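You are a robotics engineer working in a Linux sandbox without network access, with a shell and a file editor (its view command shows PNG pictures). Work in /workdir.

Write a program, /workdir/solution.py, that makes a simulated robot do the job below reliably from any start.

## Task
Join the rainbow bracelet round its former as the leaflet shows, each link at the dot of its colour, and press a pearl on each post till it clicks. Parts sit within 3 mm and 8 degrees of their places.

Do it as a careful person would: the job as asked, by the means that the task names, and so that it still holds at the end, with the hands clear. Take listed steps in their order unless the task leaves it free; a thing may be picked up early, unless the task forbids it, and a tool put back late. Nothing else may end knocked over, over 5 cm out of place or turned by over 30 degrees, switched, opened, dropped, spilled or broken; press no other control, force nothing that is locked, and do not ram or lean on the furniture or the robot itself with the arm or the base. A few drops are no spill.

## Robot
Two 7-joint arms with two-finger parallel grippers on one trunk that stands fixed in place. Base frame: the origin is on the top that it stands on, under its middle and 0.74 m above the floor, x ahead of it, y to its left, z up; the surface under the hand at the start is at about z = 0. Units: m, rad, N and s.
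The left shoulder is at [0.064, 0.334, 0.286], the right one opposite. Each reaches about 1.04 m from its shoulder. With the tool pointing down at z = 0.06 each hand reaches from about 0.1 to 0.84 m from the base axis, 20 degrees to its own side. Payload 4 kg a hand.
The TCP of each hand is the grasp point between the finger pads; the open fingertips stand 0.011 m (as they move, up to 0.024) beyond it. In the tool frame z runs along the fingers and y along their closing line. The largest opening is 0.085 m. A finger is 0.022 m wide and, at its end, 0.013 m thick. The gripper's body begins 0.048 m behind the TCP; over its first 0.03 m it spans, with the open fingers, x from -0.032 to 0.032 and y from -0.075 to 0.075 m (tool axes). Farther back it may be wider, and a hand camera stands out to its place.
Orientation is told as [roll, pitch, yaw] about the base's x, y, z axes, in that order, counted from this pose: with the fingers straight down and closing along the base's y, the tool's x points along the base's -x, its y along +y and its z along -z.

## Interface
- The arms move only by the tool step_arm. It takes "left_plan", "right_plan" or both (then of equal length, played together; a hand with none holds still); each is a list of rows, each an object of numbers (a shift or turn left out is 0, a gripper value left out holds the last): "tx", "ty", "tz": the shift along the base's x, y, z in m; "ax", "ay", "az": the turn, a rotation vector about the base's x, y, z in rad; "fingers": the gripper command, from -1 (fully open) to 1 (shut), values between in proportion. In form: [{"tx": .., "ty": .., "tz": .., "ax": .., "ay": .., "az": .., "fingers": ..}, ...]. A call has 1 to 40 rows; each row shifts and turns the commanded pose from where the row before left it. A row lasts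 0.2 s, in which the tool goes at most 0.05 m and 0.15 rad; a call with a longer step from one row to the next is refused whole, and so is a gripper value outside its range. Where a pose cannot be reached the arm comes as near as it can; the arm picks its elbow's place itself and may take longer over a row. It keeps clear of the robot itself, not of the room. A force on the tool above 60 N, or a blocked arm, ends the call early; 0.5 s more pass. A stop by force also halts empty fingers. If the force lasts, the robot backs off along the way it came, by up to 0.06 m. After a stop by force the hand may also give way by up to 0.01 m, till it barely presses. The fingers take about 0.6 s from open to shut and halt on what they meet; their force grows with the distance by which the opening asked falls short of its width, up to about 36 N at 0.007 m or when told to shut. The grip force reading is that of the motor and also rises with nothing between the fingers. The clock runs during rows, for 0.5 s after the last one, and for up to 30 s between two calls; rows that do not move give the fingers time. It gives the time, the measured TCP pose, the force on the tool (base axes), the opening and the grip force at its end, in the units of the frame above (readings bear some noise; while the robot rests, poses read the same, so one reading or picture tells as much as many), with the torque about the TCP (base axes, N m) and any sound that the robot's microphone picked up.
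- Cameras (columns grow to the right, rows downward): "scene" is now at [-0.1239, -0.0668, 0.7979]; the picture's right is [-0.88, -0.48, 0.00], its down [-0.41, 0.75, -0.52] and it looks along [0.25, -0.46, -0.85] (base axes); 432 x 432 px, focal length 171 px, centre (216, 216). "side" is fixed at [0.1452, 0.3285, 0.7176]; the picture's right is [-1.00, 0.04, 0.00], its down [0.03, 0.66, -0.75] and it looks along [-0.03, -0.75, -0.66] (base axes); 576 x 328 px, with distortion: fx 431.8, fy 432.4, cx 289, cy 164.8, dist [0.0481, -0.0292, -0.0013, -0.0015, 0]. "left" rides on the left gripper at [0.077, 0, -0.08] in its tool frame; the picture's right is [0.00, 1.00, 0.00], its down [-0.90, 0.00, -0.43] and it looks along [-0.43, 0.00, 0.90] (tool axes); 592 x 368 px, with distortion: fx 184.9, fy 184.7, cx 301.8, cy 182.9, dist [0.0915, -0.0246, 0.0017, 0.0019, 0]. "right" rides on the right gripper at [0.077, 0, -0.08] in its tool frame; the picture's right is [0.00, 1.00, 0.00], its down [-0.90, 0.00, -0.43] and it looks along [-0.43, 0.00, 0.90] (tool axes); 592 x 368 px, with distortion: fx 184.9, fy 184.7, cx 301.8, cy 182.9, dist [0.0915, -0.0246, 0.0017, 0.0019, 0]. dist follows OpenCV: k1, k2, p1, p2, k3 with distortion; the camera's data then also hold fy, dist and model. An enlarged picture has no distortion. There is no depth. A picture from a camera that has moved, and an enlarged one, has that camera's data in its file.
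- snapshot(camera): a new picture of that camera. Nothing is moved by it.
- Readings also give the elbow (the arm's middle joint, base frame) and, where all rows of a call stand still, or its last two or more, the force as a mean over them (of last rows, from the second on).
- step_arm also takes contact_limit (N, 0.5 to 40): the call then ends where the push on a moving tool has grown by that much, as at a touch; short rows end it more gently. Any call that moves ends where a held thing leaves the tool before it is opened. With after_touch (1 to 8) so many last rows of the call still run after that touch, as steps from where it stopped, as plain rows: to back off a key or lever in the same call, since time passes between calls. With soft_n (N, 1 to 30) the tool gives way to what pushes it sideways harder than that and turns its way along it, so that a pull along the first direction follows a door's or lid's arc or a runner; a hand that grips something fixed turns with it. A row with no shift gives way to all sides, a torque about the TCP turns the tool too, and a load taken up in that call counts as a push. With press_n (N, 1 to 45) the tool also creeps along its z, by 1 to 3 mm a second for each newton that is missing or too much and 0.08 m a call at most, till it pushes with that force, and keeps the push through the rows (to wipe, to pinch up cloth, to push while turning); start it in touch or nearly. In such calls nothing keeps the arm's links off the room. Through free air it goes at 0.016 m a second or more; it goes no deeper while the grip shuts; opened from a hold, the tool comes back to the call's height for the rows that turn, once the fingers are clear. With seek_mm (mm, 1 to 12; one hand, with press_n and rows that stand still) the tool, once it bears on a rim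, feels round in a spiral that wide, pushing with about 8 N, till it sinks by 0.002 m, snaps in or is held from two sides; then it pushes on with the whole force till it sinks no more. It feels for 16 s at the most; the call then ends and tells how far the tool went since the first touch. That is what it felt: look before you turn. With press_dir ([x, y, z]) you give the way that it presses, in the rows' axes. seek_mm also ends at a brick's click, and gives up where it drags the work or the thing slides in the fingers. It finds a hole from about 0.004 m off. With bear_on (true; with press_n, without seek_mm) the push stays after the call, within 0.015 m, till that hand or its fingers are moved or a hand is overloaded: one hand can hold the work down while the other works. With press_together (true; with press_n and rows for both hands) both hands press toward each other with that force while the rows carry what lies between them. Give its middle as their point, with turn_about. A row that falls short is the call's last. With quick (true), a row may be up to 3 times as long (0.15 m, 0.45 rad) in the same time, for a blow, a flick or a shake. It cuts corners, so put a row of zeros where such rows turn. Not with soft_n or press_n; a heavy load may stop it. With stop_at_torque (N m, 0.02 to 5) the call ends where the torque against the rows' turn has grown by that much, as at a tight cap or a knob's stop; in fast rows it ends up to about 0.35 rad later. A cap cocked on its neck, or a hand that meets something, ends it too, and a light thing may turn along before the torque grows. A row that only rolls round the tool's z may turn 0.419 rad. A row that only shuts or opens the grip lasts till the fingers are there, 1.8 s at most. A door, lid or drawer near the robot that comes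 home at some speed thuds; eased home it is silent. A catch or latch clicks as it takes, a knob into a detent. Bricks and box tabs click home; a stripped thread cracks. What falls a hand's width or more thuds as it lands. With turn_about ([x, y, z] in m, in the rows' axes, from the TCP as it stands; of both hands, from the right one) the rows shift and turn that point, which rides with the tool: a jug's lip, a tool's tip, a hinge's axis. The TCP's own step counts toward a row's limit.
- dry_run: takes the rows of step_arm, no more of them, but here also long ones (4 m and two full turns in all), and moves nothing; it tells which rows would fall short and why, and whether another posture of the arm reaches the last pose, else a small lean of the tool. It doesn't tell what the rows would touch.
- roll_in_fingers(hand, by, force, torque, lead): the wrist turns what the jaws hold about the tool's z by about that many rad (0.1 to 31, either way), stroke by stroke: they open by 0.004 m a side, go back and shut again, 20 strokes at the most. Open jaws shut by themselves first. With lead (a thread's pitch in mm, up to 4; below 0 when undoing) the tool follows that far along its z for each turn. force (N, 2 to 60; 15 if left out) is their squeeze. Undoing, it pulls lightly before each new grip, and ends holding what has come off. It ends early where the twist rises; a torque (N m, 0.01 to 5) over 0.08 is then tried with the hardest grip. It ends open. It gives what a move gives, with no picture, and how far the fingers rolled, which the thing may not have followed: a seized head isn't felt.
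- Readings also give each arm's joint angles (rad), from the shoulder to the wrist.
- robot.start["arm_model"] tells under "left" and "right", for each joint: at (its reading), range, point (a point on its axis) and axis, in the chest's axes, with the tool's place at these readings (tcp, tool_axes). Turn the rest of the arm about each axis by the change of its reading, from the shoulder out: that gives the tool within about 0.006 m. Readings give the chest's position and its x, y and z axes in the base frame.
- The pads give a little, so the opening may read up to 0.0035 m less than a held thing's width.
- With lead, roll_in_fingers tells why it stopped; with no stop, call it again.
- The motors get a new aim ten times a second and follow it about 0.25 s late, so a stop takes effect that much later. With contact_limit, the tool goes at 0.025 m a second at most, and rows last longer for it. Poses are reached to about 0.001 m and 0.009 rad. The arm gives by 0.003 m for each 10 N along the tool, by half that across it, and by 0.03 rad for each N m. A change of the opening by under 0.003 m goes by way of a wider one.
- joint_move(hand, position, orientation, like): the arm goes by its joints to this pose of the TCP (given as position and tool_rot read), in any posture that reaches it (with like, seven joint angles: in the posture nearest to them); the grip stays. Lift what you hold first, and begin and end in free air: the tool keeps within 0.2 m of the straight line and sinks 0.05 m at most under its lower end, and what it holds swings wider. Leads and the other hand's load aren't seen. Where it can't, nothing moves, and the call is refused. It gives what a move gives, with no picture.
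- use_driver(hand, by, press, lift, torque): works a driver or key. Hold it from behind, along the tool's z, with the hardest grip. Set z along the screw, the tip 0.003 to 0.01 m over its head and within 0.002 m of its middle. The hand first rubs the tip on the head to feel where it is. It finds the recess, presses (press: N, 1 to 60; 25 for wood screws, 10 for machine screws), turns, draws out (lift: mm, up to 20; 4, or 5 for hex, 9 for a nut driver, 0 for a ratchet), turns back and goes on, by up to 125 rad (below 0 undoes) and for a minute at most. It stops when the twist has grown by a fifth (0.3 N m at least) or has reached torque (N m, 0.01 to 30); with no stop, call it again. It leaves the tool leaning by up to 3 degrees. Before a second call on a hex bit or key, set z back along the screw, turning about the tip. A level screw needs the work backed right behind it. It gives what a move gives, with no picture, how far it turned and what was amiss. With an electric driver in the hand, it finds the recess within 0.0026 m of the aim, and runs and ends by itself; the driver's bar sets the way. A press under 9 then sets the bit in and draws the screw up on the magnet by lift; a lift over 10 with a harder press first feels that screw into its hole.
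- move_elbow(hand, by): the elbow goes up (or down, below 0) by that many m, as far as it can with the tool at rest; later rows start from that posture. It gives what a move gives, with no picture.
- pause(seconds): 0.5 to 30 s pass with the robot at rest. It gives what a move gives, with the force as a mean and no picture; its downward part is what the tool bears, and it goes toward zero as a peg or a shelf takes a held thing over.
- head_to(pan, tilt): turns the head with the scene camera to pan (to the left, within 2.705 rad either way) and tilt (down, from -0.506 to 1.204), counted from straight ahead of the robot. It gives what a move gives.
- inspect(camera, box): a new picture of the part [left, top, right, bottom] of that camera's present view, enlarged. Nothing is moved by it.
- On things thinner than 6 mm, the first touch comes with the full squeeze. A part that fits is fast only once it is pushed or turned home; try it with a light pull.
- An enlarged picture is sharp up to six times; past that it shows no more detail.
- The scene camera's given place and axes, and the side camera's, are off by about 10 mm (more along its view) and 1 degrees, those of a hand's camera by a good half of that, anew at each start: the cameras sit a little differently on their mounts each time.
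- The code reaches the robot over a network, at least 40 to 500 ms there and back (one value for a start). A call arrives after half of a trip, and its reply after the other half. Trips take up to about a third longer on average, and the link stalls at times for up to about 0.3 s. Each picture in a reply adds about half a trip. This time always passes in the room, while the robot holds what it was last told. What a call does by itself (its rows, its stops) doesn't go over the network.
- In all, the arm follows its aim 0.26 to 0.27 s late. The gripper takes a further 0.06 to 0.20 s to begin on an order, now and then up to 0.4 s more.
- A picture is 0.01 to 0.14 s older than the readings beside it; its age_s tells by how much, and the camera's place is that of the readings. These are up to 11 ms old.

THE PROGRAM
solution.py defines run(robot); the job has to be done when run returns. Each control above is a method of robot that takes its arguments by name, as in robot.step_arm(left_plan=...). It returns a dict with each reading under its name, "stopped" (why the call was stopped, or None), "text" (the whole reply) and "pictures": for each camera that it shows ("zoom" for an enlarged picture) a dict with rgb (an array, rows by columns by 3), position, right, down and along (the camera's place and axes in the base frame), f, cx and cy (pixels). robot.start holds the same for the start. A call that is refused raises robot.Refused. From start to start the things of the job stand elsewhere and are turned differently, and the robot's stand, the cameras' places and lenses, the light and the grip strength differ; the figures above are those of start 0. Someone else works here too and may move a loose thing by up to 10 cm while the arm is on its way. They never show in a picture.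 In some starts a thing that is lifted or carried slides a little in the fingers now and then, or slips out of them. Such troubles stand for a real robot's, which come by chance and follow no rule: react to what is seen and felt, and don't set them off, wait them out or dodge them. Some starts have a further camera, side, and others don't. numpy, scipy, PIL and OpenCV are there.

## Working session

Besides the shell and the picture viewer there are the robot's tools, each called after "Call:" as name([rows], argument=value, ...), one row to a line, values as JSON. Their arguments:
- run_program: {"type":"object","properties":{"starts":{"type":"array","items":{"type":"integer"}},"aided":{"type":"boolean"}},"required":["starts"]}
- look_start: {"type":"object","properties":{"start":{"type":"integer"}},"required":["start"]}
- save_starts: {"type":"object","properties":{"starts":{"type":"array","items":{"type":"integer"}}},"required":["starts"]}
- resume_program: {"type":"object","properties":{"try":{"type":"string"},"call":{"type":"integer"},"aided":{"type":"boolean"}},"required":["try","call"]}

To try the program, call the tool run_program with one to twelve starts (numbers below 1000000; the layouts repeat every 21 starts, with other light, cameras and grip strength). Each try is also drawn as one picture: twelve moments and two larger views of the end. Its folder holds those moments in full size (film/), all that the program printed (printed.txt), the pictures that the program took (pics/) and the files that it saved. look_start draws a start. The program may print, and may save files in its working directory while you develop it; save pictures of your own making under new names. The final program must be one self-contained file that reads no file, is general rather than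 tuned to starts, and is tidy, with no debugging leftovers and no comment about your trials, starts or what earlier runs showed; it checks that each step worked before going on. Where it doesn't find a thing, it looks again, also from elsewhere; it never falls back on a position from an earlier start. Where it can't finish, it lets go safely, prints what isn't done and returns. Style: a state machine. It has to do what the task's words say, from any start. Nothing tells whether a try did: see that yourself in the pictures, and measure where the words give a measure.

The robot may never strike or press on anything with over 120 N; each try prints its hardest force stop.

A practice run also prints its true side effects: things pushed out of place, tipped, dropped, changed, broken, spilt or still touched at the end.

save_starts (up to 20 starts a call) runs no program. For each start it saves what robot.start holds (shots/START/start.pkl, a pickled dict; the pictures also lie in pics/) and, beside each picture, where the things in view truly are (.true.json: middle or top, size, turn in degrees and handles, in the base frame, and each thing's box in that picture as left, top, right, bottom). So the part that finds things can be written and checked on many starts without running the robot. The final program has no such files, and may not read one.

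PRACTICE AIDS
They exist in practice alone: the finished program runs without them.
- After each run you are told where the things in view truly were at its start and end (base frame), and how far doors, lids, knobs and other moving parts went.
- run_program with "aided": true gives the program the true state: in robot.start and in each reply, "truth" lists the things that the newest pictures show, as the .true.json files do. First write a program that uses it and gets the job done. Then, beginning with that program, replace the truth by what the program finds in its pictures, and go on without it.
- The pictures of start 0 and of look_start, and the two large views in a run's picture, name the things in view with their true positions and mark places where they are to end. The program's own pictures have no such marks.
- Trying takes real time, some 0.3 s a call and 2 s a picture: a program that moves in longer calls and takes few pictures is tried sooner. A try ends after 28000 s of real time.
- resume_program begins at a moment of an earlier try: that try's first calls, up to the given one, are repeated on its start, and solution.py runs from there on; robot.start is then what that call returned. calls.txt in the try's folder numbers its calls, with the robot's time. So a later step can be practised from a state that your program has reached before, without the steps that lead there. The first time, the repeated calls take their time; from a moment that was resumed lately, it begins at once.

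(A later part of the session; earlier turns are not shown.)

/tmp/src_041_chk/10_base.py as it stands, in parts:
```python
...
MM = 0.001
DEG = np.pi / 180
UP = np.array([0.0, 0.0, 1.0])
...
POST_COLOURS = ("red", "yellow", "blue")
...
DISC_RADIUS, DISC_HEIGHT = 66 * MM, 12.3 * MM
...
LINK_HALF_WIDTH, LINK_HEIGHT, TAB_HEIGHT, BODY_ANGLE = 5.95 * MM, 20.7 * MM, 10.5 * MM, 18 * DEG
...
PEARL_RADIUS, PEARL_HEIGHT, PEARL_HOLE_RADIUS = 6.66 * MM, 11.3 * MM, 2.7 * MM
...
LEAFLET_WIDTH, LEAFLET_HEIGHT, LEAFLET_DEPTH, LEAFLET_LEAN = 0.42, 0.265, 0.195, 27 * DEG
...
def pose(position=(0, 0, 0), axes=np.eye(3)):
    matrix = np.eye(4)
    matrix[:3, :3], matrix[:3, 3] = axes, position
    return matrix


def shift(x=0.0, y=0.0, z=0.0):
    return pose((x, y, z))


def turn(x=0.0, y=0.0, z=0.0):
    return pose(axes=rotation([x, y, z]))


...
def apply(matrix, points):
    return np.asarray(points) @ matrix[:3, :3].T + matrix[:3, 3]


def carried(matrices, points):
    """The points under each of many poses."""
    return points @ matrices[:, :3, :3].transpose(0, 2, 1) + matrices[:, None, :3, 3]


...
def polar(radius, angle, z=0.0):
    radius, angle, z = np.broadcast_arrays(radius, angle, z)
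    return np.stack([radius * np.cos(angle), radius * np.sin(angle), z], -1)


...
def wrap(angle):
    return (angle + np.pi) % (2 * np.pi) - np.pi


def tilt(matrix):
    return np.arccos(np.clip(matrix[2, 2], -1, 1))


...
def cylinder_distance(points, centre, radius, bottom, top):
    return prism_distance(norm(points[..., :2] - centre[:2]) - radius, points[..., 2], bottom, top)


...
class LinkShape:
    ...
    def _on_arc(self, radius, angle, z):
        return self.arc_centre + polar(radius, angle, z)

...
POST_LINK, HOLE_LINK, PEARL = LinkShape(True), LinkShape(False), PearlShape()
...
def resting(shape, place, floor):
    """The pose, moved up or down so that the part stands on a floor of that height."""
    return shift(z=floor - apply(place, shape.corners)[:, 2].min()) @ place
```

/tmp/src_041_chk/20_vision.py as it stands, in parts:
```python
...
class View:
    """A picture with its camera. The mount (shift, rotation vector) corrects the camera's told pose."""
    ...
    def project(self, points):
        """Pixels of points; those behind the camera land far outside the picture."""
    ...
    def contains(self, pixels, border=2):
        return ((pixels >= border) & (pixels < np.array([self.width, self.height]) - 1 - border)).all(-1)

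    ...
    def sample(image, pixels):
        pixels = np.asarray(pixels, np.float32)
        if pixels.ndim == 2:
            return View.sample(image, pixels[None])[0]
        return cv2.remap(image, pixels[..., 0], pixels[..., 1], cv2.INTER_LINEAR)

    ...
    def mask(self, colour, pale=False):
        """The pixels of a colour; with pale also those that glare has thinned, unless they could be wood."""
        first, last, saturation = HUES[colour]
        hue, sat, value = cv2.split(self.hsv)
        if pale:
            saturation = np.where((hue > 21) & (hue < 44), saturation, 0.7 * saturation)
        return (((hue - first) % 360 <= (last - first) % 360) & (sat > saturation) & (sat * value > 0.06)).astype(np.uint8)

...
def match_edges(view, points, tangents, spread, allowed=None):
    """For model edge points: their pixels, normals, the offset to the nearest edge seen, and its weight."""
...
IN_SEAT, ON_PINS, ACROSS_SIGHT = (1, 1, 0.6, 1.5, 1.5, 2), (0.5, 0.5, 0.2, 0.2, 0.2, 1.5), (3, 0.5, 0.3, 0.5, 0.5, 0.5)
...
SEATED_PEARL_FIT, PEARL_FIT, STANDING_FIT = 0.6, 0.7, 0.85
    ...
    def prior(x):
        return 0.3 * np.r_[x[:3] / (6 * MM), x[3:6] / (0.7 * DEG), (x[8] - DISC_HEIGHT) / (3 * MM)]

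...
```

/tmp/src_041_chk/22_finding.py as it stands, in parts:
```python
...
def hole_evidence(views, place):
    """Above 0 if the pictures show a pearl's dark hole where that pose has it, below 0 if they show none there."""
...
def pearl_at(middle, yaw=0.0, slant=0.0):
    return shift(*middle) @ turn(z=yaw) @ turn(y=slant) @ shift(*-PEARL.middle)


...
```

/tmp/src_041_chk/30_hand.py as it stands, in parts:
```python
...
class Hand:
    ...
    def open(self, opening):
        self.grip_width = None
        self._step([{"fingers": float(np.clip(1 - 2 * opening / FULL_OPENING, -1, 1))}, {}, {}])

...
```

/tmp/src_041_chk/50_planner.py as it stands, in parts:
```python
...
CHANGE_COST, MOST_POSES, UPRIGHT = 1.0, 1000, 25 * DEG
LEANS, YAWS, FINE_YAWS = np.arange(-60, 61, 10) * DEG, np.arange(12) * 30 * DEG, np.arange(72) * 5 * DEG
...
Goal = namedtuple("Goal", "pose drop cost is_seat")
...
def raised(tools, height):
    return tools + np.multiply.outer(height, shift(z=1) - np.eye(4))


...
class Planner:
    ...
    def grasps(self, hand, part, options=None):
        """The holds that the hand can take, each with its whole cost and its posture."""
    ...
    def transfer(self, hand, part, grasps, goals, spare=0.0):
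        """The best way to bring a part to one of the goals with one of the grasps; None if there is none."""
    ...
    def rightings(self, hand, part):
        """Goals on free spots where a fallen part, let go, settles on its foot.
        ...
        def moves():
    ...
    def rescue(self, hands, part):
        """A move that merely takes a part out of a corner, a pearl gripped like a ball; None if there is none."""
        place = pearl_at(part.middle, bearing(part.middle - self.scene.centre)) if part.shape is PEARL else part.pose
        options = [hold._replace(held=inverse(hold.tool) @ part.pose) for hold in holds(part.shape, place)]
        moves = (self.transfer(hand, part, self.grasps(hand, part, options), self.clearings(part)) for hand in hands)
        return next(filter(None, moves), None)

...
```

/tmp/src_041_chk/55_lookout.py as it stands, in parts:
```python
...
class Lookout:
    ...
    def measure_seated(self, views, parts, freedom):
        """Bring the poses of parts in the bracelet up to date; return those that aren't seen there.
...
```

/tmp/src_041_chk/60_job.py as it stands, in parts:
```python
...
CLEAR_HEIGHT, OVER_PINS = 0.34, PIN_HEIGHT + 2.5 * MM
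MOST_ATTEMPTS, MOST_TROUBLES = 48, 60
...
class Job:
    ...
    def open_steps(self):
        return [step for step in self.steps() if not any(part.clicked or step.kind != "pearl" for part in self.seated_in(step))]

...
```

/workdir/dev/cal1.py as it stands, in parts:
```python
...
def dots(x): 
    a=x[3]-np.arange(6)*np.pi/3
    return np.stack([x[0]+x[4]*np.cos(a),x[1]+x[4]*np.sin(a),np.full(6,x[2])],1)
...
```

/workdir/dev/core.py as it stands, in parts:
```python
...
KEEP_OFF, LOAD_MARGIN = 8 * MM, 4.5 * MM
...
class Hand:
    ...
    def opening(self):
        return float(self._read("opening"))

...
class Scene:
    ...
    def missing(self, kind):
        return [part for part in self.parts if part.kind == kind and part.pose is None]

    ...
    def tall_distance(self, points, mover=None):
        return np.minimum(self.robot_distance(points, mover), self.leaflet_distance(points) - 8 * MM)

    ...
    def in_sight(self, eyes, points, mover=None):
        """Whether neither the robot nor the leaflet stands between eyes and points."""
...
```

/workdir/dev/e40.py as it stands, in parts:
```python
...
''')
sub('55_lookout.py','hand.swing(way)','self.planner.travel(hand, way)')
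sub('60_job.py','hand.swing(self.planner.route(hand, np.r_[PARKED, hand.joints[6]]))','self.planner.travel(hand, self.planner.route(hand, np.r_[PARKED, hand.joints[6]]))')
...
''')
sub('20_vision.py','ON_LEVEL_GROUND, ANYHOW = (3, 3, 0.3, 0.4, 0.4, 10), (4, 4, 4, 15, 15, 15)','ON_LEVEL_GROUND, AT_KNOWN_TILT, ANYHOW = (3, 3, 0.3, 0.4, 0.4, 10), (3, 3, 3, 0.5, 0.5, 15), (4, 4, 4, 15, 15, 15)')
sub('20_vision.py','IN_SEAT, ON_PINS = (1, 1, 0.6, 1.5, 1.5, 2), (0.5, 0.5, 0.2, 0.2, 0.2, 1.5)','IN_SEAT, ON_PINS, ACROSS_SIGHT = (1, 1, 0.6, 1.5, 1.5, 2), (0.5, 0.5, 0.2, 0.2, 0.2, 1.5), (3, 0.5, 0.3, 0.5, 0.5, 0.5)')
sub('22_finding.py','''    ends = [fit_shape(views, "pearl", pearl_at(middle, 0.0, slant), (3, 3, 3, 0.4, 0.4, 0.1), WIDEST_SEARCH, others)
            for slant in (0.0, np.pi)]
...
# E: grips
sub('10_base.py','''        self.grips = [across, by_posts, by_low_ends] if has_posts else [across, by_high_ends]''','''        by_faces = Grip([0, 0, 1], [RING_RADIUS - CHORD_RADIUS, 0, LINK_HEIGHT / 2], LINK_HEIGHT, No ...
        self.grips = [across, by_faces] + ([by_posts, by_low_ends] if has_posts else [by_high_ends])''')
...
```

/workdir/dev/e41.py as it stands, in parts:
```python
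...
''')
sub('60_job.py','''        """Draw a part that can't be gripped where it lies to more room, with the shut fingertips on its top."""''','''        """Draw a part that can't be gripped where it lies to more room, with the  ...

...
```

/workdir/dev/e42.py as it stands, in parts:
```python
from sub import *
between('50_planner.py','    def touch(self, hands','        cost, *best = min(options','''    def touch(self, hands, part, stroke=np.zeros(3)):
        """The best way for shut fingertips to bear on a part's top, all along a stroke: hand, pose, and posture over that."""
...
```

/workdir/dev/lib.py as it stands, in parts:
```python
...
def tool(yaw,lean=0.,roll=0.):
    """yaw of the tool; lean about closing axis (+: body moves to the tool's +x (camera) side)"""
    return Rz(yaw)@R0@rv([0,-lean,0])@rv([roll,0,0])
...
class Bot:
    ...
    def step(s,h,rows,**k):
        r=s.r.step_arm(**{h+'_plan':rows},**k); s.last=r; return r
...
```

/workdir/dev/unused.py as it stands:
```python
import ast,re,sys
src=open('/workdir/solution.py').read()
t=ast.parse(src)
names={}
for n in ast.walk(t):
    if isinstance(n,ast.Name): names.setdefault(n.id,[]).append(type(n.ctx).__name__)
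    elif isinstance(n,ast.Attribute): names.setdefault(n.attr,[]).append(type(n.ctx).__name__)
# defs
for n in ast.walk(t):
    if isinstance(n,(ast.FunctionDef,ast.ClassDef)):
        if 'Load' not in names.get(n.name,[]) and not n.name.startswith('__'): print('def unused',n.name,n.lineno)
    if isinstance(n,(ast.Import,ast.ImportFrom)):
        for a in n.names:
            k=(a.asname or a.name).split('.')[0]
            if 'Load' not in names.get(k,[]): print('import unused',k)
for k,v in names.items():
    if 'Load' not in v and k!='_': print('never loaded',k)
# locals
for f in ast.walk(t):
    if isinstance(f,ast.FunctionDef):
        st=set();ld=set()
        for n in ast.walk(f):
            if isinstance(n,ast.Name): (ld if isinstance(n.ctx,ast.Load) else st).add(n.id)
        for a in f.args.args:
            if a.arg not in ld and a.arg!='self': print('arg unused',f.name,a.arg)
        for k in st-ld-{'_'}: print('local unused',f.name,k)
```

```bash
cd /workdir && cat > dev/wrap.py <<'E'
import glob,io,tokenize,ast,re,textwrap
LIM=120
def wrap_once(text):
    lines=text.split('\n')
    toks=list(tokenize.generate_tokens(io.StringIO(text).readline))
    for n,l in enumerate(lines,1):
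        if len(l)<=LIM: continue
        s=l.strip()
        if s.startswith('"""'):
            ind=' '*(len(l)-len(l.lstrip()))
            w=textwrap.wrap(s[3:-3],112-len(ind)-3)
            lines[n-1:n]=[ind+'"""'+w[0]]+[ind+x for x in w[1:-1]]+[ind+w[-1]+'"""']
            return '\n'.join(lines),True
        stack=[];opts=[];prev=None;forseen={}
        for t in toks:
            if t.start[0]>n: break
            if t.start[0]==n and stack and prev is not None and prev.end[0]==n:
                kind=None
                if t.string=='for': kind=0
                elif prev.string==',' and not forseen.get(len(stack)): kind=1.2
                elif t.string in('if','else','and','or'): kind=0.6 if t.string!='else' else 1.5
                elif t.string in('+','-','&') and prev.end[1]<t.start[1] and prev.string not in(',','=','(','[','in','else'): kind=1.6
                elif t.string in('@','*','/') and prev.end[1]<t.start[1] and prev.string not in(',','=','(','['): kind=3
                elif t.string=='in' and forseen.get(len(stack)): kind=4
                if kind is not None:
                    ind=stack[-1]
                    a=l[:t.start[1]].rstrip();b=' '*ind+l[t.start[1]:]
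                    if len(a)<=LIM and len(b)<=LIM: opts.append((3*len(stack)+kind+0.004*len(b),a,b))
            if t.string in'([{' and t.type==tokenize.OP and t.string: stack.append(t.end[1])
            elif t.string in')]}' and t.type==tokenize.OP and t.string: forseen.pop(len(stack),None);stack.pop()
            if t.string=='for' and stack: forseen[len(stack)]=True
            if t.string=='in' and stack: forseen[len(stack)]=False
            prev=t
        if not opts: print('no break',n,l);continue
        _,a,b=min(opts)
        lines[n-1:n]=[a,b]
        return '\n'.join(lines),True
    return text,False
def norm(text):
    t=ast.parse(text)
    for n in ast.walk(t):
        if isinstance(n,ast.Constant) and isinstance(n.value,str): n.value=' '.join(n.value.split())
    return ast.dump(t)
if __name__=='__main__':
  for f in sorted(glob.glob('/workdir/dev/src/*.py')):
    old=t=open(f).read()
    more=True
    while more: t,more=wrap_once(t)
    assert norm(t)==norm(old),f
    open(f,'w').write(t)
E
python3 dev/wrap.py | sort -u; diff -r dev/hist/src_042 dev/src | grep '^>' | cut -c3-
```

```text
        across = Grip([1, 0, 0], [3.6 * MM, 0, LINK_HEIGHT], 14.4 * MM, 8.5 * MM, 0.5 * has_posts,
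                      SHIFTED + ((0, 6.5),))
                curves += [self._on_arc(radius, side * np.linspace(BODY_ANGLE, 30 * DEG, 7), z)
                           for radius in self.radii]
            curves += [self._on_arc(radius, side * BODY_ANGLE, np.linspace(step_end, TAB_HEIGHT, 9))
                       for radius in self.radii]
        curves += [self._on_arc(self.radii[1], angle, np.linspace(0, LINK_HEIGHT, 17)
                                if abs(angle) < BODY_ANGLE else np.linspace(*self.tab, 9))
                       for angle in grazes(joint, LINK_HALF_WIDTH)
                       if abs(wrap(angle * np.sign(joint[1]) - 120 * DEG)) < 90 * DEG]
        return cylinder_distance(points, np.zeros(2), PEARL_RADIUS - rounding, rounding,
                                 PEARL_HEIGHT - rounding) - rounding
            self._hsv = cv2.cvtColor(cv2.GaussianBlur(self.rgb.astype(np.float32) / 255, (0, 0), 0.6),
                                     cv2.COLOR_RGB2HSV)
        return (((hue - first) % 360 <= (last - first) % 360) & (sat > saturation)
                & (sat * value > 0.06)).astype(np.uint8)
    nearby = [None if kind == "pearl"
              else cv2.dilate(view.mask(kind, pale=True), np.ones((7, 7), np.uint8)).astype(np.float32)
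                pixels, normals, offsets, weights, usable = match_edges(view, points, tangents @ current[:3, :3].T,
                                                                        width, allowed)
        inner = [view.project(apply(current, 0.7 * points + 0.3 * shape.middle))
                 for view, (points, _, _) in zip(views, outlines)]
        return np.concatenate([view.project(places[k]) - pixel for view, dots in sightings for k, pixel in dots.items()]
                              + [prior(x)])
            pixels, normals, offsets, weights, _ = match_edges(view, apply(former, rims), tangents @ former[:3, :3].T,
                                                               spread)
            targets.append((pixels + normals * offsets[:, None], normals,
                            (weights > 0.4) & np.repeat([k in dots for k in range(6)], 24)))
    patches = [(area * plane_area(view, centre, DISC_HEIGHT) / (np.pi * DISC_RADIUS ** 2),
                view.on_plane(centre, DISC_HEIGHT))
    pixels = view.project(centre * [1, 1, 0]
                          + polar(np.linspace(0.08, 0.2, 6)[:, None], np.arange(60) * 6 * DEG)).reshape(-1, 2)
    samples = View.sample(np.dstack([tint, logs[..., 1]]), pixels[view.contains(pixels)]
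                          if view.contains(pixels).any() else pixels)
        return np.stack([np.maximum(up, 0) * np.tan(LEAFLET_LEAN) + np.minimum(up, 0), across, np.maximum(up, 0)],
                        -1).reshape(-1, 3)
            total += facing * (View.sample(within, view.project(inner)).sum(1)
                               + View.sample(beside, view.project(outer)).sum(1))
        ink = cv2.blur(np.max([view.mask(colour) for colour in ("red", "green", "yellow", "purple")],
                              0).astype(np.float32), (15, 15))
    patches = [(area * plane_area(view, centre, LINK_HEIGHT / 2) / (650 * MM ** 2), centre)
               for centre, area, _ in blobs(mask, 5)]
    """The best fit of a pearl near that middle: on one of its ends, on its side, on its dome, or leaning in a
    corner."""
    across = np.vstack([np.eye(3) - np.outer(ray, ray) for view, centre, _, _ in patches
                        for ray in [view.rays(centre)]])
    """The best fit of a link near where it is expected: as expected, at rest on one of the floors, or leaning
    on something."""
    fits += [fit_shape(views, colour, guess, ANYHOW, WIDEST_SEARCH, others)
             for guess in leaning_guesses(views, colour, middle)]
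        self.foot, self.shoulder = np.array([x + 4.2 * MM, y + np.copysign(3 * MM, y),
                                             0]), np.array([x, y, frames[1][2, 3]])
        cost = (3 * np.maximum(0.45 - self.slack(joints), 0).sum(1) + 0.4 * np.abs(joints[:, 2])
                + 0.1 * np.abs(joints[:, 4])
                               (0, 0, -0.088, 0.043), (0, 0, -0.115, 0.043), (0.08, 0, -0.09, 0.022),
                               (0.055, 0.028, -0.145, 0.025)])
    boxes = np.array([[[-PAD_HALF_WIDTH, opening / 2 + 0.3 * MM, reach - 0.06],
                       [PAD_HALF_WIDTH, opening / 2 + FINGER_THICKNESS, reach]],
        self.arm = Arm(robot.start["arm_model"][side],
                       pose(readings["chest position"], np.array(readings["chest axes"]).T))
                     cylinder_distance(points, hand.arm.shoulder, 0.039, 0, 0.05),
                     norm(points - hand.arm.shoulder) - 0.06,
        return box_distance(apply(inverse(self.felt), points), np.zeros(3),
                            np.array([FELT_LENGTH / 2, FELT_WIDTH / 2, FELT_HEIGHT]))
        """To the table, the former and the parts within reach of the points; to the felt, unless the part left
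        out is on it."""
        gaps = np.minimum(self.tall_distance(points, hand) - radii,
                          self.headroom(points) - np.maximum(radii - KEEP_OFF, 0))
TOUCH_LEANS, TOUCH_OFFSETS = np.outer((-1, 1),
                                      (1, 7.5, 15, 22.5, 30, 37.5)).ravel() * DEG, np.array([0, 4, 7, 8.5]) * MM
                options.append((corner - axes @ [sign * PAD_HALF_WIDTH, 0, reach],
                                0.12 * (abs(aside) + higher * max(higher, 2))))
                if upright or shape.distance(apply(inverse(held),
                                                   hand_surface(grip.width + 3 * MM)[0])).min() > 1.1 * MM:
                    yield Hold(grip, tool, held,
                               grip.cost + cost + 0.4 * abs(lean + 25 * DEG) + 5 * max(abs(closing[2]) - 0.3, 0))
        """The pose, or one close beside it, in which hand and load are well off the tall things, also with that
        opening."""
        """The poses that lead from a working pose to where the hand may travel: so far straight up, then to
        more room."""
        """For each pose the posture a little over it, its cost, and the arm's gap; poses that are much alike
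        share them."""
            tall[chosen] = np.minimum(tall[chosen],
                                      self.scene.tall_gaps(hand, raised(tools[chosen], height), width + more))
            low[chosen] = np.minimum(low[chosen],
                                     self.scene.low_gaps(raised(tools[chosen], height), width + play, part))
            cost += 1.5 * (norm(tools[:, :3, 3] - tool[:3, 3]) < 20
                           * MM) * (np.abs(tools - tool)[:, :3, :3].max((1, 2)) < 0.25)
        costs, postures = self.assess(hand, part, np.array(tools), np.array([grip.width for grip in grips]), PLAY,
                                      np.array(costs))
        return [hold._replace(cost=cost, joints=joints)
                for hold, cost, joints in zip(options, costs, postures) if np.isfinite(cost)]
        widths, starts = (np.repeat(values, len(goals), 0)
                          for values in zip(*[(hold.grip.width, hold.joints) for hold in grasps]))
        costs = self.assess(hand, part, np.array(tools), np.array([grip.width for grip in grips]), PLAY,
                            np.array(costs))[0]
        rolls += [(90 * DEG, 6),
                  (105 * DEG, 6.3)] + [(np.pi, 15 + 3 * part.stopovers)] * int(tilt(part.pose) > 150 * DEG)
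                hold = min(holds(shape, lying),
                           key=lambda hold: hold.cost + 5 * abs(hold.held[2, 2] + np.cos(roll - 50 * DEG)))
        return [Goal(resting(part.shape, pose(spot) @ turn(z=yaw) @ shift(*-part.middle) @ part.pose, spot[2]), 5 * MM,
                     0.0, False)
                    yield self.transfer(first, part, grasps(first, part),
                                        stopovers), CHANGE_COST * changes + 0.5 + 2 * part.stopovers
                    yield self.transfer(hand, part, grasps(hand, part),
                                        self.rightings(hand, part)), CHANGE_COST * (hand is not hands[0])
                costs, joints = self.assess(hand, part, moved, np.zeros(len(tools)), 0.0, costs,
                                            LEAST_GAP * strokes.any())
        return min((option for option in options if np.isfinite(option.cost)), key=lambda option: option.cost,
                   default=None)
        """Level ways (of these lengths in mm) for a part in a corner, with the room that it gains on each; the
        best first."""
        round_about = part.middle + 3 * MM * UP + polar(part.shape.radius + np.array([5, 12, 20])[:, None] * MM,
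                                                        YAWS).reshape(-1, 3)
        tools = np.array([pose(target, tool_axes(yaw, lean))
                          @ shift(*-(hand.camera_on_tool[:3, 3] + ray * distance * farther))
        cost += 6 * hidden + [(0.8 + 3 * slant) * abs(lean + 18 * DEG + slant) + 3 * (farther - 1)
                              for _, lean, farther in turns]
            cost += 4 * np.maximum(1 - Rotation.from_matrix(tools[:, :3, :3] @ tool[:3, :3].T).magnitude() / (70 * DEG),
                                   0)
                                                              [np.zeros(3),
                                                               *polar([0.06, 0.14] * 4, np.arange(8) * 45 * DEG)]):
                        for joints
                        in np.linspace(nodes[m], nodes[n], int(max(turns[m, n] / 1.6, moves[m, n] / 0.22)) + 2)[1:]]
    return fit.score > STANDING_FIT and hole_evidence([view],
                                                      pearl_at(apply(fit.pose, PEARL.middle), 0.0, np.pi)) < 0.05
        """Look for all parts whose places aren't known, ever farther afield; tell whether one of those wanted
        is found."""
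                if scene.missing(kind) and len(examined) < 6 and all(norm(point - other) > 12 * MM
                                                                     for other in examined):
        known = np.array([part.middle for part in scene.known_parts if part.kind == kind]
                         + list(dot_places(scene.former)))
        """Note the bare table and the parts that stand in sight; return what may be a fallen part: score, kind,
        pose."""
        """The fit of a part that is seen near a point, and whether it plainly stands upright: on the table, a
        pearl on the felt."""
            fit = fit_shape([view], kind, pearl_at(view.on_plane(view.project(point), floor + PEARL.middle[2])),
                            ON_LEVEL_GROUND)
        """Find out from above and from two sides how a part lies near a pose; if it isn't there, its place is
        unknown."""
        views += [hand.look(point, 0.08)
                  for _ in self.views_round(hand, point, (0.2, 0.2), 0.02, 42 * DEG, [hand.pose])]
        misses = [np.min([np.full(len(line), 6 * MM)]
                         + [view.off_sight(line, spot) for spot in self.spots(hand, view, part.kind)[:8]], 0)
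            fit = fit_shape([view], part.kind, start, ACROSS_SIGHT, WIDEST_SEARCH,
                            axes=np.c_[across, np.cross(sight, across), sight])
        left = [step.name
                for step in self.open_steps()] if self.scene.former is not None else ["the former wasn't found"]
        posts = sorted(enumerate(pearl_seats(former), 1),
                       key=lambda post: self.scene.tall_distance(post[1][:3, 3]).round(2))
        return [step for step in self.steps()
                if not any(part.clicked or step.kind != "pearl" for part in self.seated_in(step))]
                    + [Goal(seat @ turn(z=tightest + yaw) @ turn(x=roll, y=-askew), 4 * MM,
                            1 + 6 * np.hypot(roll, askew), True)
                       for yaw, roll, askew
                       in itertools.product(*np.array([(-4, 0, 4), (-5, 0, 5), (10, 12.5, 15)]) * DEG)])
            gaps = self.scene.tall_distance(carried(raised(np.array(places), OVER_PINS),
                                                    POST_LINK.corners)).min(1) - LOAD_MARGIN
            return [Goal(place, 0.0, 9 * tilt(place) + 3 * np.exp(-gap / (1.5 * MM)), True)
                    for place, gap in zip(places, gaps)]
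        if norm(parts[0].middle
                - self.scene.centre) < DISC_RADIUS and self.attempts[self.step.name] < MOST_ATTEMPTS / 2:
            self.transfer = next(filter(None, (self.planner.rescue(self.hands, part) for part in parts[:1] + crowd)),
                                 None)
            self.lookout.measure_seated(self.bracelet_views + [view], [scene.links[colour] for colour in POST_COLOURS],
                                        ON_PINS)
        """Look at the bracelet from two sides. What isn't in its seat counts as a loose part; a high pearl
        hasn't clicked."""
        self.bracelet_views = [hand.look(centre, 0.12)
                               for _ in self.lookout.views_round(hand, centre, (0.19, 0.19), 0.05)]
        """After a step that failed: go on with what is still held, or get the fingers free and look at
        everything anew."""
```

```bash
cd /workdir && cat dev/sub.py && cat > dev/fix_wrap.py <<'E'
import re,sys
def rep(f,old,new):
    p='/workdir/dev/src/'+f; t=open(p).read()
    pat=r'\s+'.join(map(re.escape,old.split()))
    m=list(re.finditer(pat,t)); assert len(m)==1,(f,old,len(m))
    m=m[0]; ind=' '*(m.start()-t.rfind('\n',0,m.start())-1)
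    open(p,'w').write(t[:m.start()]+new.replace('\n','\n'+ind)+t[m.end():])
rep('10_base.py','''curves += [self._on_arc(self.radii[1], angle, np.linspace(0, LINK_HEIGHT, 17) if abs(angle) < BODY_ANGLE else np.linspace(*self.tab, 9))''',
'''up_body, up_tab = np.linspace(0, LINK_HEIGHT, 17), np.linspace(*self.tab, 9)
curves += [self._on_arc(self.radii[1], angle, up_body if abs(angle) < BODY_ANGLE else up_tab)''')
rep('10_base.py','''return cylinder_distance(points, np.zeros(2), PEARL_RADIUS - rounding, rounding, PEARL_HEIGHT - rounding) - rounding''',
'''core = cylinder_distance(points, np.zeros(2), PEARL_RADIUS - rounding, rounding, PEARL_HEIGHT - rounding)
return core - rounding''')
rep('20_vision.py','''self._hsv = cv2.cvtColor(cv2.GaussianBlur(self.rgb.astype(np.float32) / 255, (0, 0), 0.6), cv2.COLOR_RGB2HSV)''',
'''smooth = cv2.GaussianBlur(self.rgb.astype(np.float32) / 255, (0, 0), 0.6)
self._hsv = cv2.cvtColor(smooth, cv2.COLOR_RGB2HSV)''')
rep('20_vision.py','''return (((hue - first) % 360 <= (last - first) % 360) & (sat > saturation) & (sat * value > 0.06)).astype(np.uint8)''',
'''in_range = (hue - first) % 360 <= (last - first) % 360
return (in_range & (sat > saturation) & (sat * value > 0.06)).astype(np.uint8)''')
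rep('20_vision.py','''pixels, normals, offsets, weights, usable = match_edges(view, points, tangents @ current[:3, :3].T, width, allowed)''',
'''pixels, normals, offsets, weights, usable = match_edges(
    view, points, tangents @ current[:3, :3].T, width, allowed)''')
rep('20_vision.py','''return np.concatenate([view.project(places[k]) - pixel for view, dots in sightings for k, pixel in dots.items()] + [prior(x)])''',
'''errors = [view.project(places[k]) - pixel for view, dots in sightings for k, pixel in dots.items()]
return np.concatenate(errors + [prior(x)])''')
rep('20_vision.py','''pixels, normals, offsets, weights, _ = match_edges(view, apply(former, rims), tangents @ former[:3, :3].T, spread)''',
'''pixels, normals, offsets, weights, _ = match_edges(
    view, apply(former, rims), tangents @ former[:3, :3].T, spread)''')
rep('22_finding.py','''pixels = view.project(centre * [1, 1, 0] + polar(np.linspace(0.08, 0.2, 6)[:, None], np.arange(60) * 6 * DEG)).reshape(-1, 2)''',
'''rings = polar(np.linspace(0.08, 0.2, 6)[:, None], np.arange(60) * 6 * DEG)
pixels = view.project(centre * [1, 1, 0] + rings).reshape(-1, 2)''')
rep('22_finding.py','''samples = View.sample(np.dstack([tint, logs[..., 1]]), pixels[view.contains(pixels)] if view.contains(pixels).any() else pixels)''',
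'''in_sight = view.contains(pixels)
samples = View.sample(np.dstack([tint, logs[..., 1]]), pixels[in_sight] if in_sight.any() else pixels)''')
rep('22_finding.py','''return np.stack([np.maximum(up, 0) * np.tan(LEAFLET_LEAN) + np.minimum(up, 0), across, np.maximum(up, 0)], -1).reshape(-1, 3)''',
'''back = np.maximum(up, 0) * np.tan(LEAFLET_LEAN) + np.minimum(up, 0)
return np.stack([back, across, np.maximum(up, 0)], -1).reshape(-1, 3)''')
rep('22_finding.py','''ink = cv2.blur(np.max([view.mask(colour) for colour in ("red", "green", "yellow", "purple")], 0).astype(np.float32), (15, 15))''',
'''coloured = np.max([view.mask(colour) for colour in ("red", "green", "yellow", "purple")], 0)
ink = cv2.blur(coloured.astype(np.float32), (15, 15))''')
rep('22_finding.py','''"""The best fit of a pearl near that middle: on one of its ends, on its side, on its dome, or leaning in a corner."""''',
'''"""The best fit of a pearl near that middle: on an end, on its side, on its dome, or leaning in a corner."""''')
rep('22_finding.py','''"""The best fit of a link near where it is expected: as expected, at rest on one of the floors, or leaning on something."""''',
'''"""The best fit of a link near where it is expected: as expected, at rest on one of the floors, or leaning."""''')
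rep('25_arm.py','''self.foot, self.shoulder = np.array([x + 4.2 * MM, y + np.copysign(3 * MM, y), 0]), np.array([x, y, frames[1][2, 3]])''',
'''self.foot = np.array([x + 4.2 * MM, y + np.copysign(3 * MM, y), 0])
self.shoulder = np.array([x, y, frames[1][2, 3]])''')
rep('50_planner.py','''TOUCH_LEANS, TOUCH_OFFSETS = np.outer((-1, 1), (1, 7.5, 15, 22.5, 30, 37.5)).ravel() * DEG, np.array([0, 4, 7, 8.5]) * MM''',
'''TOUCH_LEANS = np.outer((-1, 1), (1, 7.5, 15, 22.5, 30, 37.5)).ravel() * DEG
TOUCH_OFFSETS = np.array([0, 4, 7, 8.5]) * MM''')
rep('50_planner.py','''"""The pose, or one close beside it, in which hand and load are well off the tall things, also with that opening."""''',
'''"""The pose, or one close by, in which hand and load are well off the tall things, also at that opening."""''')
rep('50_planner.py','''"""The poses that lead from a working pose to where the hand may travel: so far straight up, then to more room."""''',
'''"""The poses from a working pose to where the hand may travel: so far straight up, then to more room."""''')
rep('50_planner.py','''"""For each pose the posture a little over it, its cost, and the arm's gap; poses that are much alike share them."""''',
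'''"""For each pose the posture a little over it, its cost, and the arm's gap; like poses share them."""''')
rep('50_planner.py','''cost += 1.5 * (norm(tools[:, :3, 3] - tool[:3, 3]) < 20 * MM) * (np.abs(tools - tool)[:, :3, :3].max((1, 2)) < 0.25)''',
'''close_by = norm(tools[:, :3, 3] - tool[:3, 3]) < 20 * MM
cost += 1.5 * close_by * (np.abs(tools - tool)[:, :3, :3].max((1, 2)) < 0.25)''')
rep('50_planner.py','''rolls += [(90 * DEG, 6), (105 * DEG, 6.3)] + [(np.pi, 15 + 3 * part.stopovers)] * int(tilt(part.pose) > 150 * DEG)''',
'''rolls += [(90 * DEG, 6), (105 * DEG, 6.3)]
rolls += [(np.pi, 15 + 3 * part.stopovers)] * int(tilt(part.pose) > 150 * DEG)''')
rep('50_planner.py','''return [Goal(resting(part.shape, pose(spot) @ turn(z=yaw) @ shift(*-part.middle) @ part.pose, spot[2]), 5 * MM, 0.0, False)''',
'''centred = shift(*-part.middle) @ part.pose
return [Goal(resting(part.shape, pose(spot) @ turn(z=yaw) @ centred, spot[2]), 5 * MM, 0.0, False)''')
rep('50_planner.py','''yield self.transfer(first, part, grasps(first, part), stopovers), CHANGE_COST * changes + 0.5 + 2 * part.stopovers''',
'''yield (self.transfer(first, part, grasps(first, part), stopovers),
       CHANGE_COST * changes + 0.5 + 2 * part.stopovers)''')
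rep('50_planner.py','''yield self.transfer(hand, part, grasps(hand, part), self.rightings(hand, part)), CHANGE_COST * (hand is not hands[0])''',
'''yield (self.transfer(hand, part, grasps(hand, part), self.rightings(hand, part)),
       CHANGE_COST * (hand is not hands[0]))''')
rep('50_planner.py','''return min((option for option in options if np.isfinite(option.cost)), key=lambda option: option.cost, default=None)''',
'''possible = [option for option in options if np.isfinite(option.cost)]
return min(possible, key=lambda option: option.cost, default=None)''')
rep('50_planner.py','''"""Level ways (of these lengths in mm) for a part in a corner, with the room that it gains on each; the best first."""''',
'''"""Level ways (of these lengths in mm) for a part in a corner, with the room gained on each; best first."""''')
rep('50_planner.py','''round_about = part.middle + 3 * MM * UP + polar(part.shape.radius + np.array([5, 12, 20])[:, None] * MM, YAWS).reshape(-1, 3)''',
'''rings = polar(part.shape.radius + np.array([5, 12, 20])[:, None] * MM, YAWS).reshape(-1, 3)
round_about = part.middle + 3 * MM * UP + rings''')
rep('50_planner.py','''cost += 4 * np.maximum(1 - Rotation.from_matrix(tools[:, :3, :3] @ tool[:3, :3].T).magnitude() / (70 * DEG), 0)''',
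'''apart = Rotation.from_matrix(tools[:, :3, :3] @ tool[:3, :3].T).magnitude()
cost += 4 * np.maximum(1 - apart / (70 * DEG), 0)''')
rep('55_lookout.py','''return fit.score > STANDING_FIT and hole_evidence([view], pearl_at(apply(fit.pose, PEARL.middle), 0.0, np.pi)) < 0.05''',
'''return (fit.score > STANDING_FIT
        and hole_evidence([view], pearl_at(apply(fit.pose, PEARL.middle), 0.0, np.pi)) < 0.05)''')
rep('55_lookout.py','''"""Look for all parts whose places aren't known, ever farther afield; tell whether one of those wanted is found."""''',
'''"""Look for all parts whose places aren't known, ever farther afield; tell whether a wanted one is found."""''')
rep('55_lookout.py','''if scene.missing(kind) and len(examined) < 6 and all(norm(point - other) > 12 * MM for other in examined):''',
'''is_new = all(norm(point - other) > 12 * MM for other in examined)
if scene.missing(kind) and len(examined) < 6 and is_new:''')
rep('55_lookout.py','''"""Note the bare table and the parts that stand in sight; return what may be a fallen part: score, kind, pose."""''',
'''"""Note the bare table and the parts standing in sight; return what may have fallen: score, kind, pose."""''')
rep('55_lookout.py','''"""Find out from above and from two sides how a part lies near a pose; if it isn't there, its place is unknown."""''',
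'''"""Find out from above and two sides how a part lies near a pose; if it isn't there, its place is unknown."""''')
rep('60_job.py','''left = [step.name for step in self.open_steps()] if self.scene.former is not None else ["the former wasn't found"]''',
'''left = ["the former wasn't found"] if self.scene.former is None else [step.name for step in self.open_steps()]''')
rep('60_job.py','''gaps = self.scene.tall_distance(carried(raised(np.array(places), OVER_PINS), POST_LINK.corners)).min(1) - LOAD_MARGIN''',
'''corners = carried(raised(np.array(places), OVER_PINS), POST_LINK.corners)
gaps = self.scene.tall_distance(corners).min(1) - LOAD_MARGIN''')
rep('60_job.py','''if norm(parts[0].middle - self.scene.centre) < DISC_RADIUS and self.attempts[self.step.name] < MOST_ATTEMPTS / 2:''',
'''on_former = norm(parts[0].middle - self.scene.centre) < DISC_RADIUS
if on_former and self.attempts[self.step.name] < MOST_ATTEMPTS / 2:''')
rep('60_job.py','''self.transfer = next(filter(None, (self.planner.rescue(self.hands, part) for part in parts[:1] + crowd)), None)''',
'''rescues = (self.planner.rescue(self.hands, part) for part in parts[:1] + crowd)
self.transfer = next(filter(None, rescues), None)''')
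rep('60_job.py','''self.lookout.measure_seated(self.bracelet_views + [view], [scene.links[colour] for colour in POST_COLOURS], ON_PINS)''',
'''post_links = [scene.links[colour] for colour in POST_COLOURS]
self.lookout.measure_seated(self.bracelet_views + [view], post_links, ON_PINS)''')
rep('60_job.py','''"""Look at the bracelet from two sides. What isn't in its seat counts as a loose part; a high pearl hasn't clicked."""''',
'''"""Look at the bracelet from two sides. What isn't in its seat is a loose part; a high pearl hasn't clicked."""''')
rep('60_job.py','''"""After a step that failed: go on with what is still held, or get the fingers free and look at everything anew."""''',
'''"""After a step that failed: go on with what is still held, or get the fingers free and look at all anew."""''')
E
python3 dev/fix_wrap.py && python3 dev/build.py && awk 'length>120' dev/core.py; 
python3 - <<'E'
# make sure that the new local names shadow nothing that their function already used
import ast,glob
old=ast.parse(''.join(open(f).read() for f in sorted(glob.glob('/workdir/dev/hist/src_042/*.py'))))
new=ast.parse(open('/workdir/dev/core.py').read())
def funcs(t):
    out=[]
    for n in ast.walk(t):
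        if isinstance(n,ast.FunctionDef): out.append(n)
    return out
from collections import Counter
for a,b in zip(funcs(old),funcs(new)):
    assert a.name==b.name
    na=Counter(n.id for n in ast.walk(a) if isinstance(n,ast.Name)); na.update(x.arg for x in a.args.args)
    sa=Counter(n.id for n in ast.walk(a) if isinstance(n,ast.Name) and isinstance(n.ctx,ast.Store))
    sb=Counter(n.id for n in ast.walk(b) if isinstance(n,ast.Name) and isinstance(n.ctx,ast.Store))
    d=sb-sa
    if d: print(a.name,dict(d),'CLASH' if any(k in na for k in d) else '')
E
grep -n -B6 -A3 "np.zeros(3),$" dev/src/50_planner.py | tail -22; grep -n -B5 -A3 "for joints$" dev/src/50_planner.py; grep -n -B6 -A4 "if upright or shape" dev/src/50_planner.py; grep -n -B7 -A3 "for yaw, roll, askew$" dev/src/60_job.py
```

```text
def sub(p,a,b,n=1):
    p='/workdir/dev/src/'+p if not p.endswith('devtrace.py') else '/workdir/dev/'+p
    s=open(p).read(); assert s.count(a)>=1,(p,a); open(p,'w').write(s.replace(a,b) if n==0 else s.replace(a,b,n))
def between(f,a,b,new):
    p='/workdir/dev/src/'+f; s=open(p).read(); i=s.index(a); j=s.index(b,i) if b else len(s); open(p,'w').write(s[:i]+new+s[j:])
calibrate {'errors': 1} 
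table_mask {'rings': 1, 'in_sight': 1} 
find_leaflet {'back': 1, 'coloured': 1} 
contour {'up_body': 1, 'up_tab': 1} 
distance {'core': 1} 
hsv {'smooth': 1} 
mask {'in_range': 1} 
centre_misfit {'errors': 1} 
on_sheet {'back': 1} 
assess {'close_by': 1} 
rightings {'rolls': 1} CLASH
clearings {'centred': 1} 
sweep {'possible': 1} 
strokes {'rings': 1} 
way_to_look {'apart': 1} 
search {'is_new': 1} 
seats {'corners': 1} 
choose {'on_former': 1, 'rescues': 1} 
align {'post_links': 1} 
364-            tools = [shift(z=height) @ tool for tool in end_tools for height in (0.02, 0.05, 0.1, 0.2, 0.3)]
365-            tools += [tool @ shift(z=-back) for tool in end_tools for back in (0.06, 0.15)]
366-            seeds = list(np.repeat(ends, 5, axis=0)) + list(np.repeat(ends, 2, axis=0))
367-            for share in (0.0, 0.25, 0.5, 0.75, 1.0):
368-                seed, place = np.array([1 - share, share]) @ ends, np.array([1 - share, share]) @ end_tools[:, :3, 3]
369-                for twist, height, aside in itertools.product({0.0, share, 1.0}, (0.01, 0.08, 0.2, 0.33),
370:                                                              [np.zeros(3),
371-                                                               *polar([0.06, 0.14] * 4, np.arange(8) * 45 * DEG)]):
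372-                    seeds.append(np.r_[seed[:6], np.array([1 - twist, twist]) @ ends[:, 6]])
373-                    tools.append(pose(place + aside + height * UP, hand.arm.forward(seeds[-1][None])[0][0, :3, :3]))
392-        ways = np.argsort(lengths, axis=None)[:np.isfinite(lengths).sum()]
393-        for way in ways[np.unique(np.geomspace(1, len(ways), 400).astype(int)) - 1] if len(ways) else ():
394-            a, b = divmod(way, len(nodes))
395-            if passable(0, a) and passable(b, 1) and passable(a, b):
396-                return [joints for m, n in ((0, a), (a, b), (b, 1)) if m != n
397:                        for joints
398-                        in np.linspace(nodes[m], nodes[n], int(max(turns[m, n] / 1.6, moves[m, n] / 0.22)) + 2)[1:]]
399-        raise Hindered("there is no free way")
45-                tcp = point + up * place[:3, 2] - axes @ [edge * (PAD_HALF_WIDTH - inset), 0, reach - deep]
46-                if (tcp + axes @ [sign * PAD_HALF_WIDTH, 0, reach])[2] > floor + 0.7 * MM:
47-                    options.append((tcp, 1.0 + 3 * MM / inset))
48-            for tcp, cost in options:
49-                tool = pose(tcp, axes)
50-                held = inverse(tool) @ (spun if shape is PEARL else place)
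51:                if upright or shape.distance(apply(inverse(held),
52-                                                   hand_surface(grip.width + 3 * MM)[0])).min() > 1.1 * MM:
53-                    yield Hold(grip, tool, held,
54-                               grip.cost + cost + 0.4 * abs(lean + 25 * DEG) + 5 * max(abs(closing[2]) - 0.3, 0))
55-
77-        kind, seat = self.step.kind, self.scene.on_posts(self.step.kind, self.step.seat)
78-        if kind == "pearl":
79-            angles = np.arange(72) * 5 * DEG
80-            tightest = angles[self.scene.tall_distance(apply(seat, polar(0.01, angles))).argmin()]
81-            return ([Goal(seat @ turn(z=yaw), 0.0, 0.0, True) for yaw in YAWS]
82-                    + [Goal(seat @ turn(z=tightest + yaw) @ turn(x=roll, y=-askew), 4 * MM,
83-                            1 + 6 * np.hypot(roll, askew), True)
84:                       for yaw, roll, askew
85-                       in itertools.product(*np.array([(-4, 0, 4), (-5, 0, 5), (10, 12.5, 15)]) * DEG)])
86-        if kind in POST_COLOURS:
87-            places = [resting(POST_LINK, seat @ turn(y=-askew * DEG), seat[2, 3]) for askew in (0, 5, 8)]
```

```bash
cd /workdir && cat > dev/fix_wrap2.py <<'E'
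src=open('/workdir/dev/fix_wrap.py').read(); exec(src[:src.index("rep('10_base.py'")])
rep('50_planner.py','''for twist, height, aside in itertools.product({0.0, share, 1.0}, (0.01, 0.08, 0.2, 0.33), [np.zeros(3), *polar([0.06, 0.14] * 4, np.arange(8) * 45 * DEG)]):''',
'''asides = [np.zeros(3), *polar([0.06, 0.14] * 4, np.arange(8) * 45 * DEG)]
for twist, height, aside in itertools.product({0.0, share, 1.0}, (0.01, 0.08, 0.2, 0.33), asides):''')
rep('50_planner.py','''return [joints for m, n in ((0, a), (a, b), (b, 1)) if m != n for joints in np.linspace(nodes[m], nodes[n], int(max(turns[m, n] / 1.6, moves[m, n] / 0.22)) + 2)[1:]]''',
'''legs = [np.linspace(nodes[m], nodes[n], int(max(turns[m, n] / 1.6, moves[m, n] / 0.22)) + 2)
        for m, n in ((0, a), (a, b), (b, 1)) if m != n]
return [joints for leg in legs for joints in leg[1:]]''')
rep('60_job.py','''return ([Goal(seat @ turn(z=yaw), 0.0, 0.0, True) for yaw in YAWS] + [Goal(seat @ turn(z=tightest + yaw) @ turn(x=roll, y=-askew), 4 * MM, 1 + 6 * np.hypot(roll, askew), True) for yaw, roll, askew in itertools.product(*np.array([(-4, 0, 4), (-5, 0, 5), (10, 12.5, 15)]) * DEG)])''',
'''leans = itertools.product(*np.array([(-4, 0, 4), (-5, 0, 5), (10, 12.5, 15)]) * DEG)
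return ([Goal(seat @ turn(z=yaw), 0.0, 0.0, True) for yaw in YAWS]
        + [Goal(seat @ turn(z=tightest + yaw) @ turn(x=roll, y=-askew), 4 * MM,
                1 + 6 * np.hypot(roll, askew), True) for yaw, roll, askew in leans])''')
E
python3 dev/fix_wrap2.py; sed -n 345,400p dev/src/50_planner.py; grep -n "legs\|asides\|leans" dev/src/*.py; python3 dev/build.py final; python3 -c "import ast;ast.parse(open('/workdir/solution.py').read())"; awk 'length>120' solution.py; python3 dev/unused.py; wc -l solution.py; cp solution.py dev/hist/solution_043.py
```

```text
            apart = Rotation.from_matrix(tools[:, :3, :3] @ tool[:3, :3].T).magnitude()
            cost += 4 * np.maximum(1 - apart / (70 * DEG), 0)
        cost[(self.scene.travel_gaps(hand, joints) < TRAVEL_GAP) | (hidden > 0.6)] = np.inf
        for best in np.argsort(cost)[:min(4, np.isfinite(cost).sum())]:
            with contextlib.suppress(Hindered):
                return self.route(hand, joints[best])
        return None

    def route(self, hand, goal_joints, load=NO_LOAD):
        """Postures on a free way to the given one; from each to the next all joints move evenly."""
        ends = np.array([hand.joints, goal_joints])
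        end_tools, end_gaps = hand.arm.forward(ends)[0], self.scene.travel_gaps(hand, ends, load)

        def clear(joints):
            away = norm(hand.arm.forward(joints)[0][:, None, :3, 3] - end_tools[:, :3, 3])
            needed = np.minimum((end_gaps - 2 * MM + 0.1 * away).min(1), TRAVEL_GAP)
            return self.scene.travel_gaps(hand, joints, load) >= needed

        def detours():
            tools = [shift(z=height) @ tool for tool in end_tools for height in (0.02, 0.05, 0.1, 0.2, 0.3)]
            tools += [tool @ shift(z=-back) for tool in end_tools for back in (0.06, 0.15)]
            seeds = list(np.repeat(ends, 5, axis=0)) + list(np.repeat(ends, 2, axis=0))
            for share in (0.0, 0.25, 0.5, 0.75, 1.0):
                seed, place = np.array([1 - share, share]) @ ends, np.array([1 - share, share]) @ end_tools[:, :3, 3]
                asides = [np.zeros(3), *polar([0.06, 0.14] * 4, np.arange(8) * 45 * DEG)]
                for twist, height, aside in itertools.product({0.0, share, 1.0}, (0.01, 0.08, 0.2, 0.33), asides):
                    seeds.append(np.r_[seed[:6], np.array([1 - twist, twist]) @ ends[:, 6]])
                    tools.append(pose(place + aside + height * UP, hand.arm.forward(seeds[-1][None])[0][0, :3, :3]))
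            joints, reached = hand.arm.follow(np.array(tools), seeds)
            return joints[reached & clear(joints)]

        @functools.lru_cache(maxsize=None)
        def passable(a, b):
            return clear(np.linspace(nodes[a], nodes[b], int(np.abs(nodes[b] - nodes[a]).max() / 0.02) + 2)).all()

        nodes = ends
        if not passable(0, 1):
            nodes = np.vstack([ends, detours()])
        tips = hand.arm.forward(nodes)[0][:, :3, 3]
        turns, moves = np.abs(nodes[:, None] - nodes).max(2), norm(tips[:, None] - tips)
        legs = turns + 2 * moves + 0.2 * (turns > 0)
        # A load is carried low, so that it has not far to fall.
        climb = 15 * bool(len(load)) * np.maximum(tips[:, 2] - end_tools[:, 2, 3].max(), 0)
        lengths = legs[0][:, None] + legs + legs[1] + np.maximum.outer(climb, climb)
        first, last = (clear(np.linspace(end, nodes, 8).reshape(-1, 7)).reshape(8, -1).all(0) for end in ends)
        lengths[~np.outer(first, last)] = np.inf
        ways = np.argsort(lengths, axis=None)[:np.isfinite(lengths).sum()]
        for way in ways[np.unique(np.geomspace(1, len(ways), 400).astype(int)) - 1] if len(ways) else ():
            a, b = divmod(way, len(nodes))
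            if passable(0, a) and passable(b, 1) and passable(a, b):
                legs = [np.linspace(nodes[m], nodes[n], int(max(turns[m, n] / 1.6, moves[m, n] / 0.22)) + 2)
                        for m, n in ((0, a), (a, b), (b, 1)) if m != n]
                return [joints for leg in legs for joints in leg[1:]]
        raise Hindered("there is no free way")
dev/src/30_hand.py:25:    """The tool pointing down, then leant about its closing line; above 0 it leans to its camera's side."""
dev/src/50_planner.py:84:        asides = np.vstack([np.zeros(3), *polar(np.array([4, 8, 14, 22, 32])[:, None] * MM, YAWS)])
dev/src/50_planner.py:85:        tools = np.array([shift(*aside) @ tool for aside in asides])
dev/src/50_planner.py:87:        return tools[(np.minimum(gaps, 7 * MM) - 0.1 * norm(asides)).argmax()]
dev/src/50_planner.py:369:                asides = [np.zeros(3), *polar([0.06, 0.14] * 4, np.arange(8) * 45 * DEG)]
dev/src/50_planner.py:370:                for twist, height, aside in itertools.product({0.0, share, 1.0}, (0.01, 0.08, 0.2, 0.33), asides):
dev/src/50_planner.py:385:        legs = turns + 2 * moves + 0.2 * (turns > 0)
dev/src/50_planner.py:388:        lengths = legs[0][:, None] + legs + legs[1] + np.maximum.outer(climb, climb)
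dev/src/50_planner.py:395:                legs = [np.linspace(nodes[m], nodes[n], int(max(turns[m, n] / 1.6, moves[m, n] / 0.22)) + 2)
dev/src/50_planner.py:397:                return [joints for leg in legs for joints in leg[1:]]
dev/src/60_job.py:75:        Close by something tall, the hand gains room if the part leans away from it; let go, the part rights itself.
dev/src/60_job.py:81:            leans = itertools.product(*np.array([(-4, 0, 4), (-5, 0, 5), (10, 12.5, 15)]) * DEG)
dev/src/60_job.py:84:                            1 + 6 * np.hypot(roll, askew), True) for yaw, roll, askew in leans])
2327 solution.py
```

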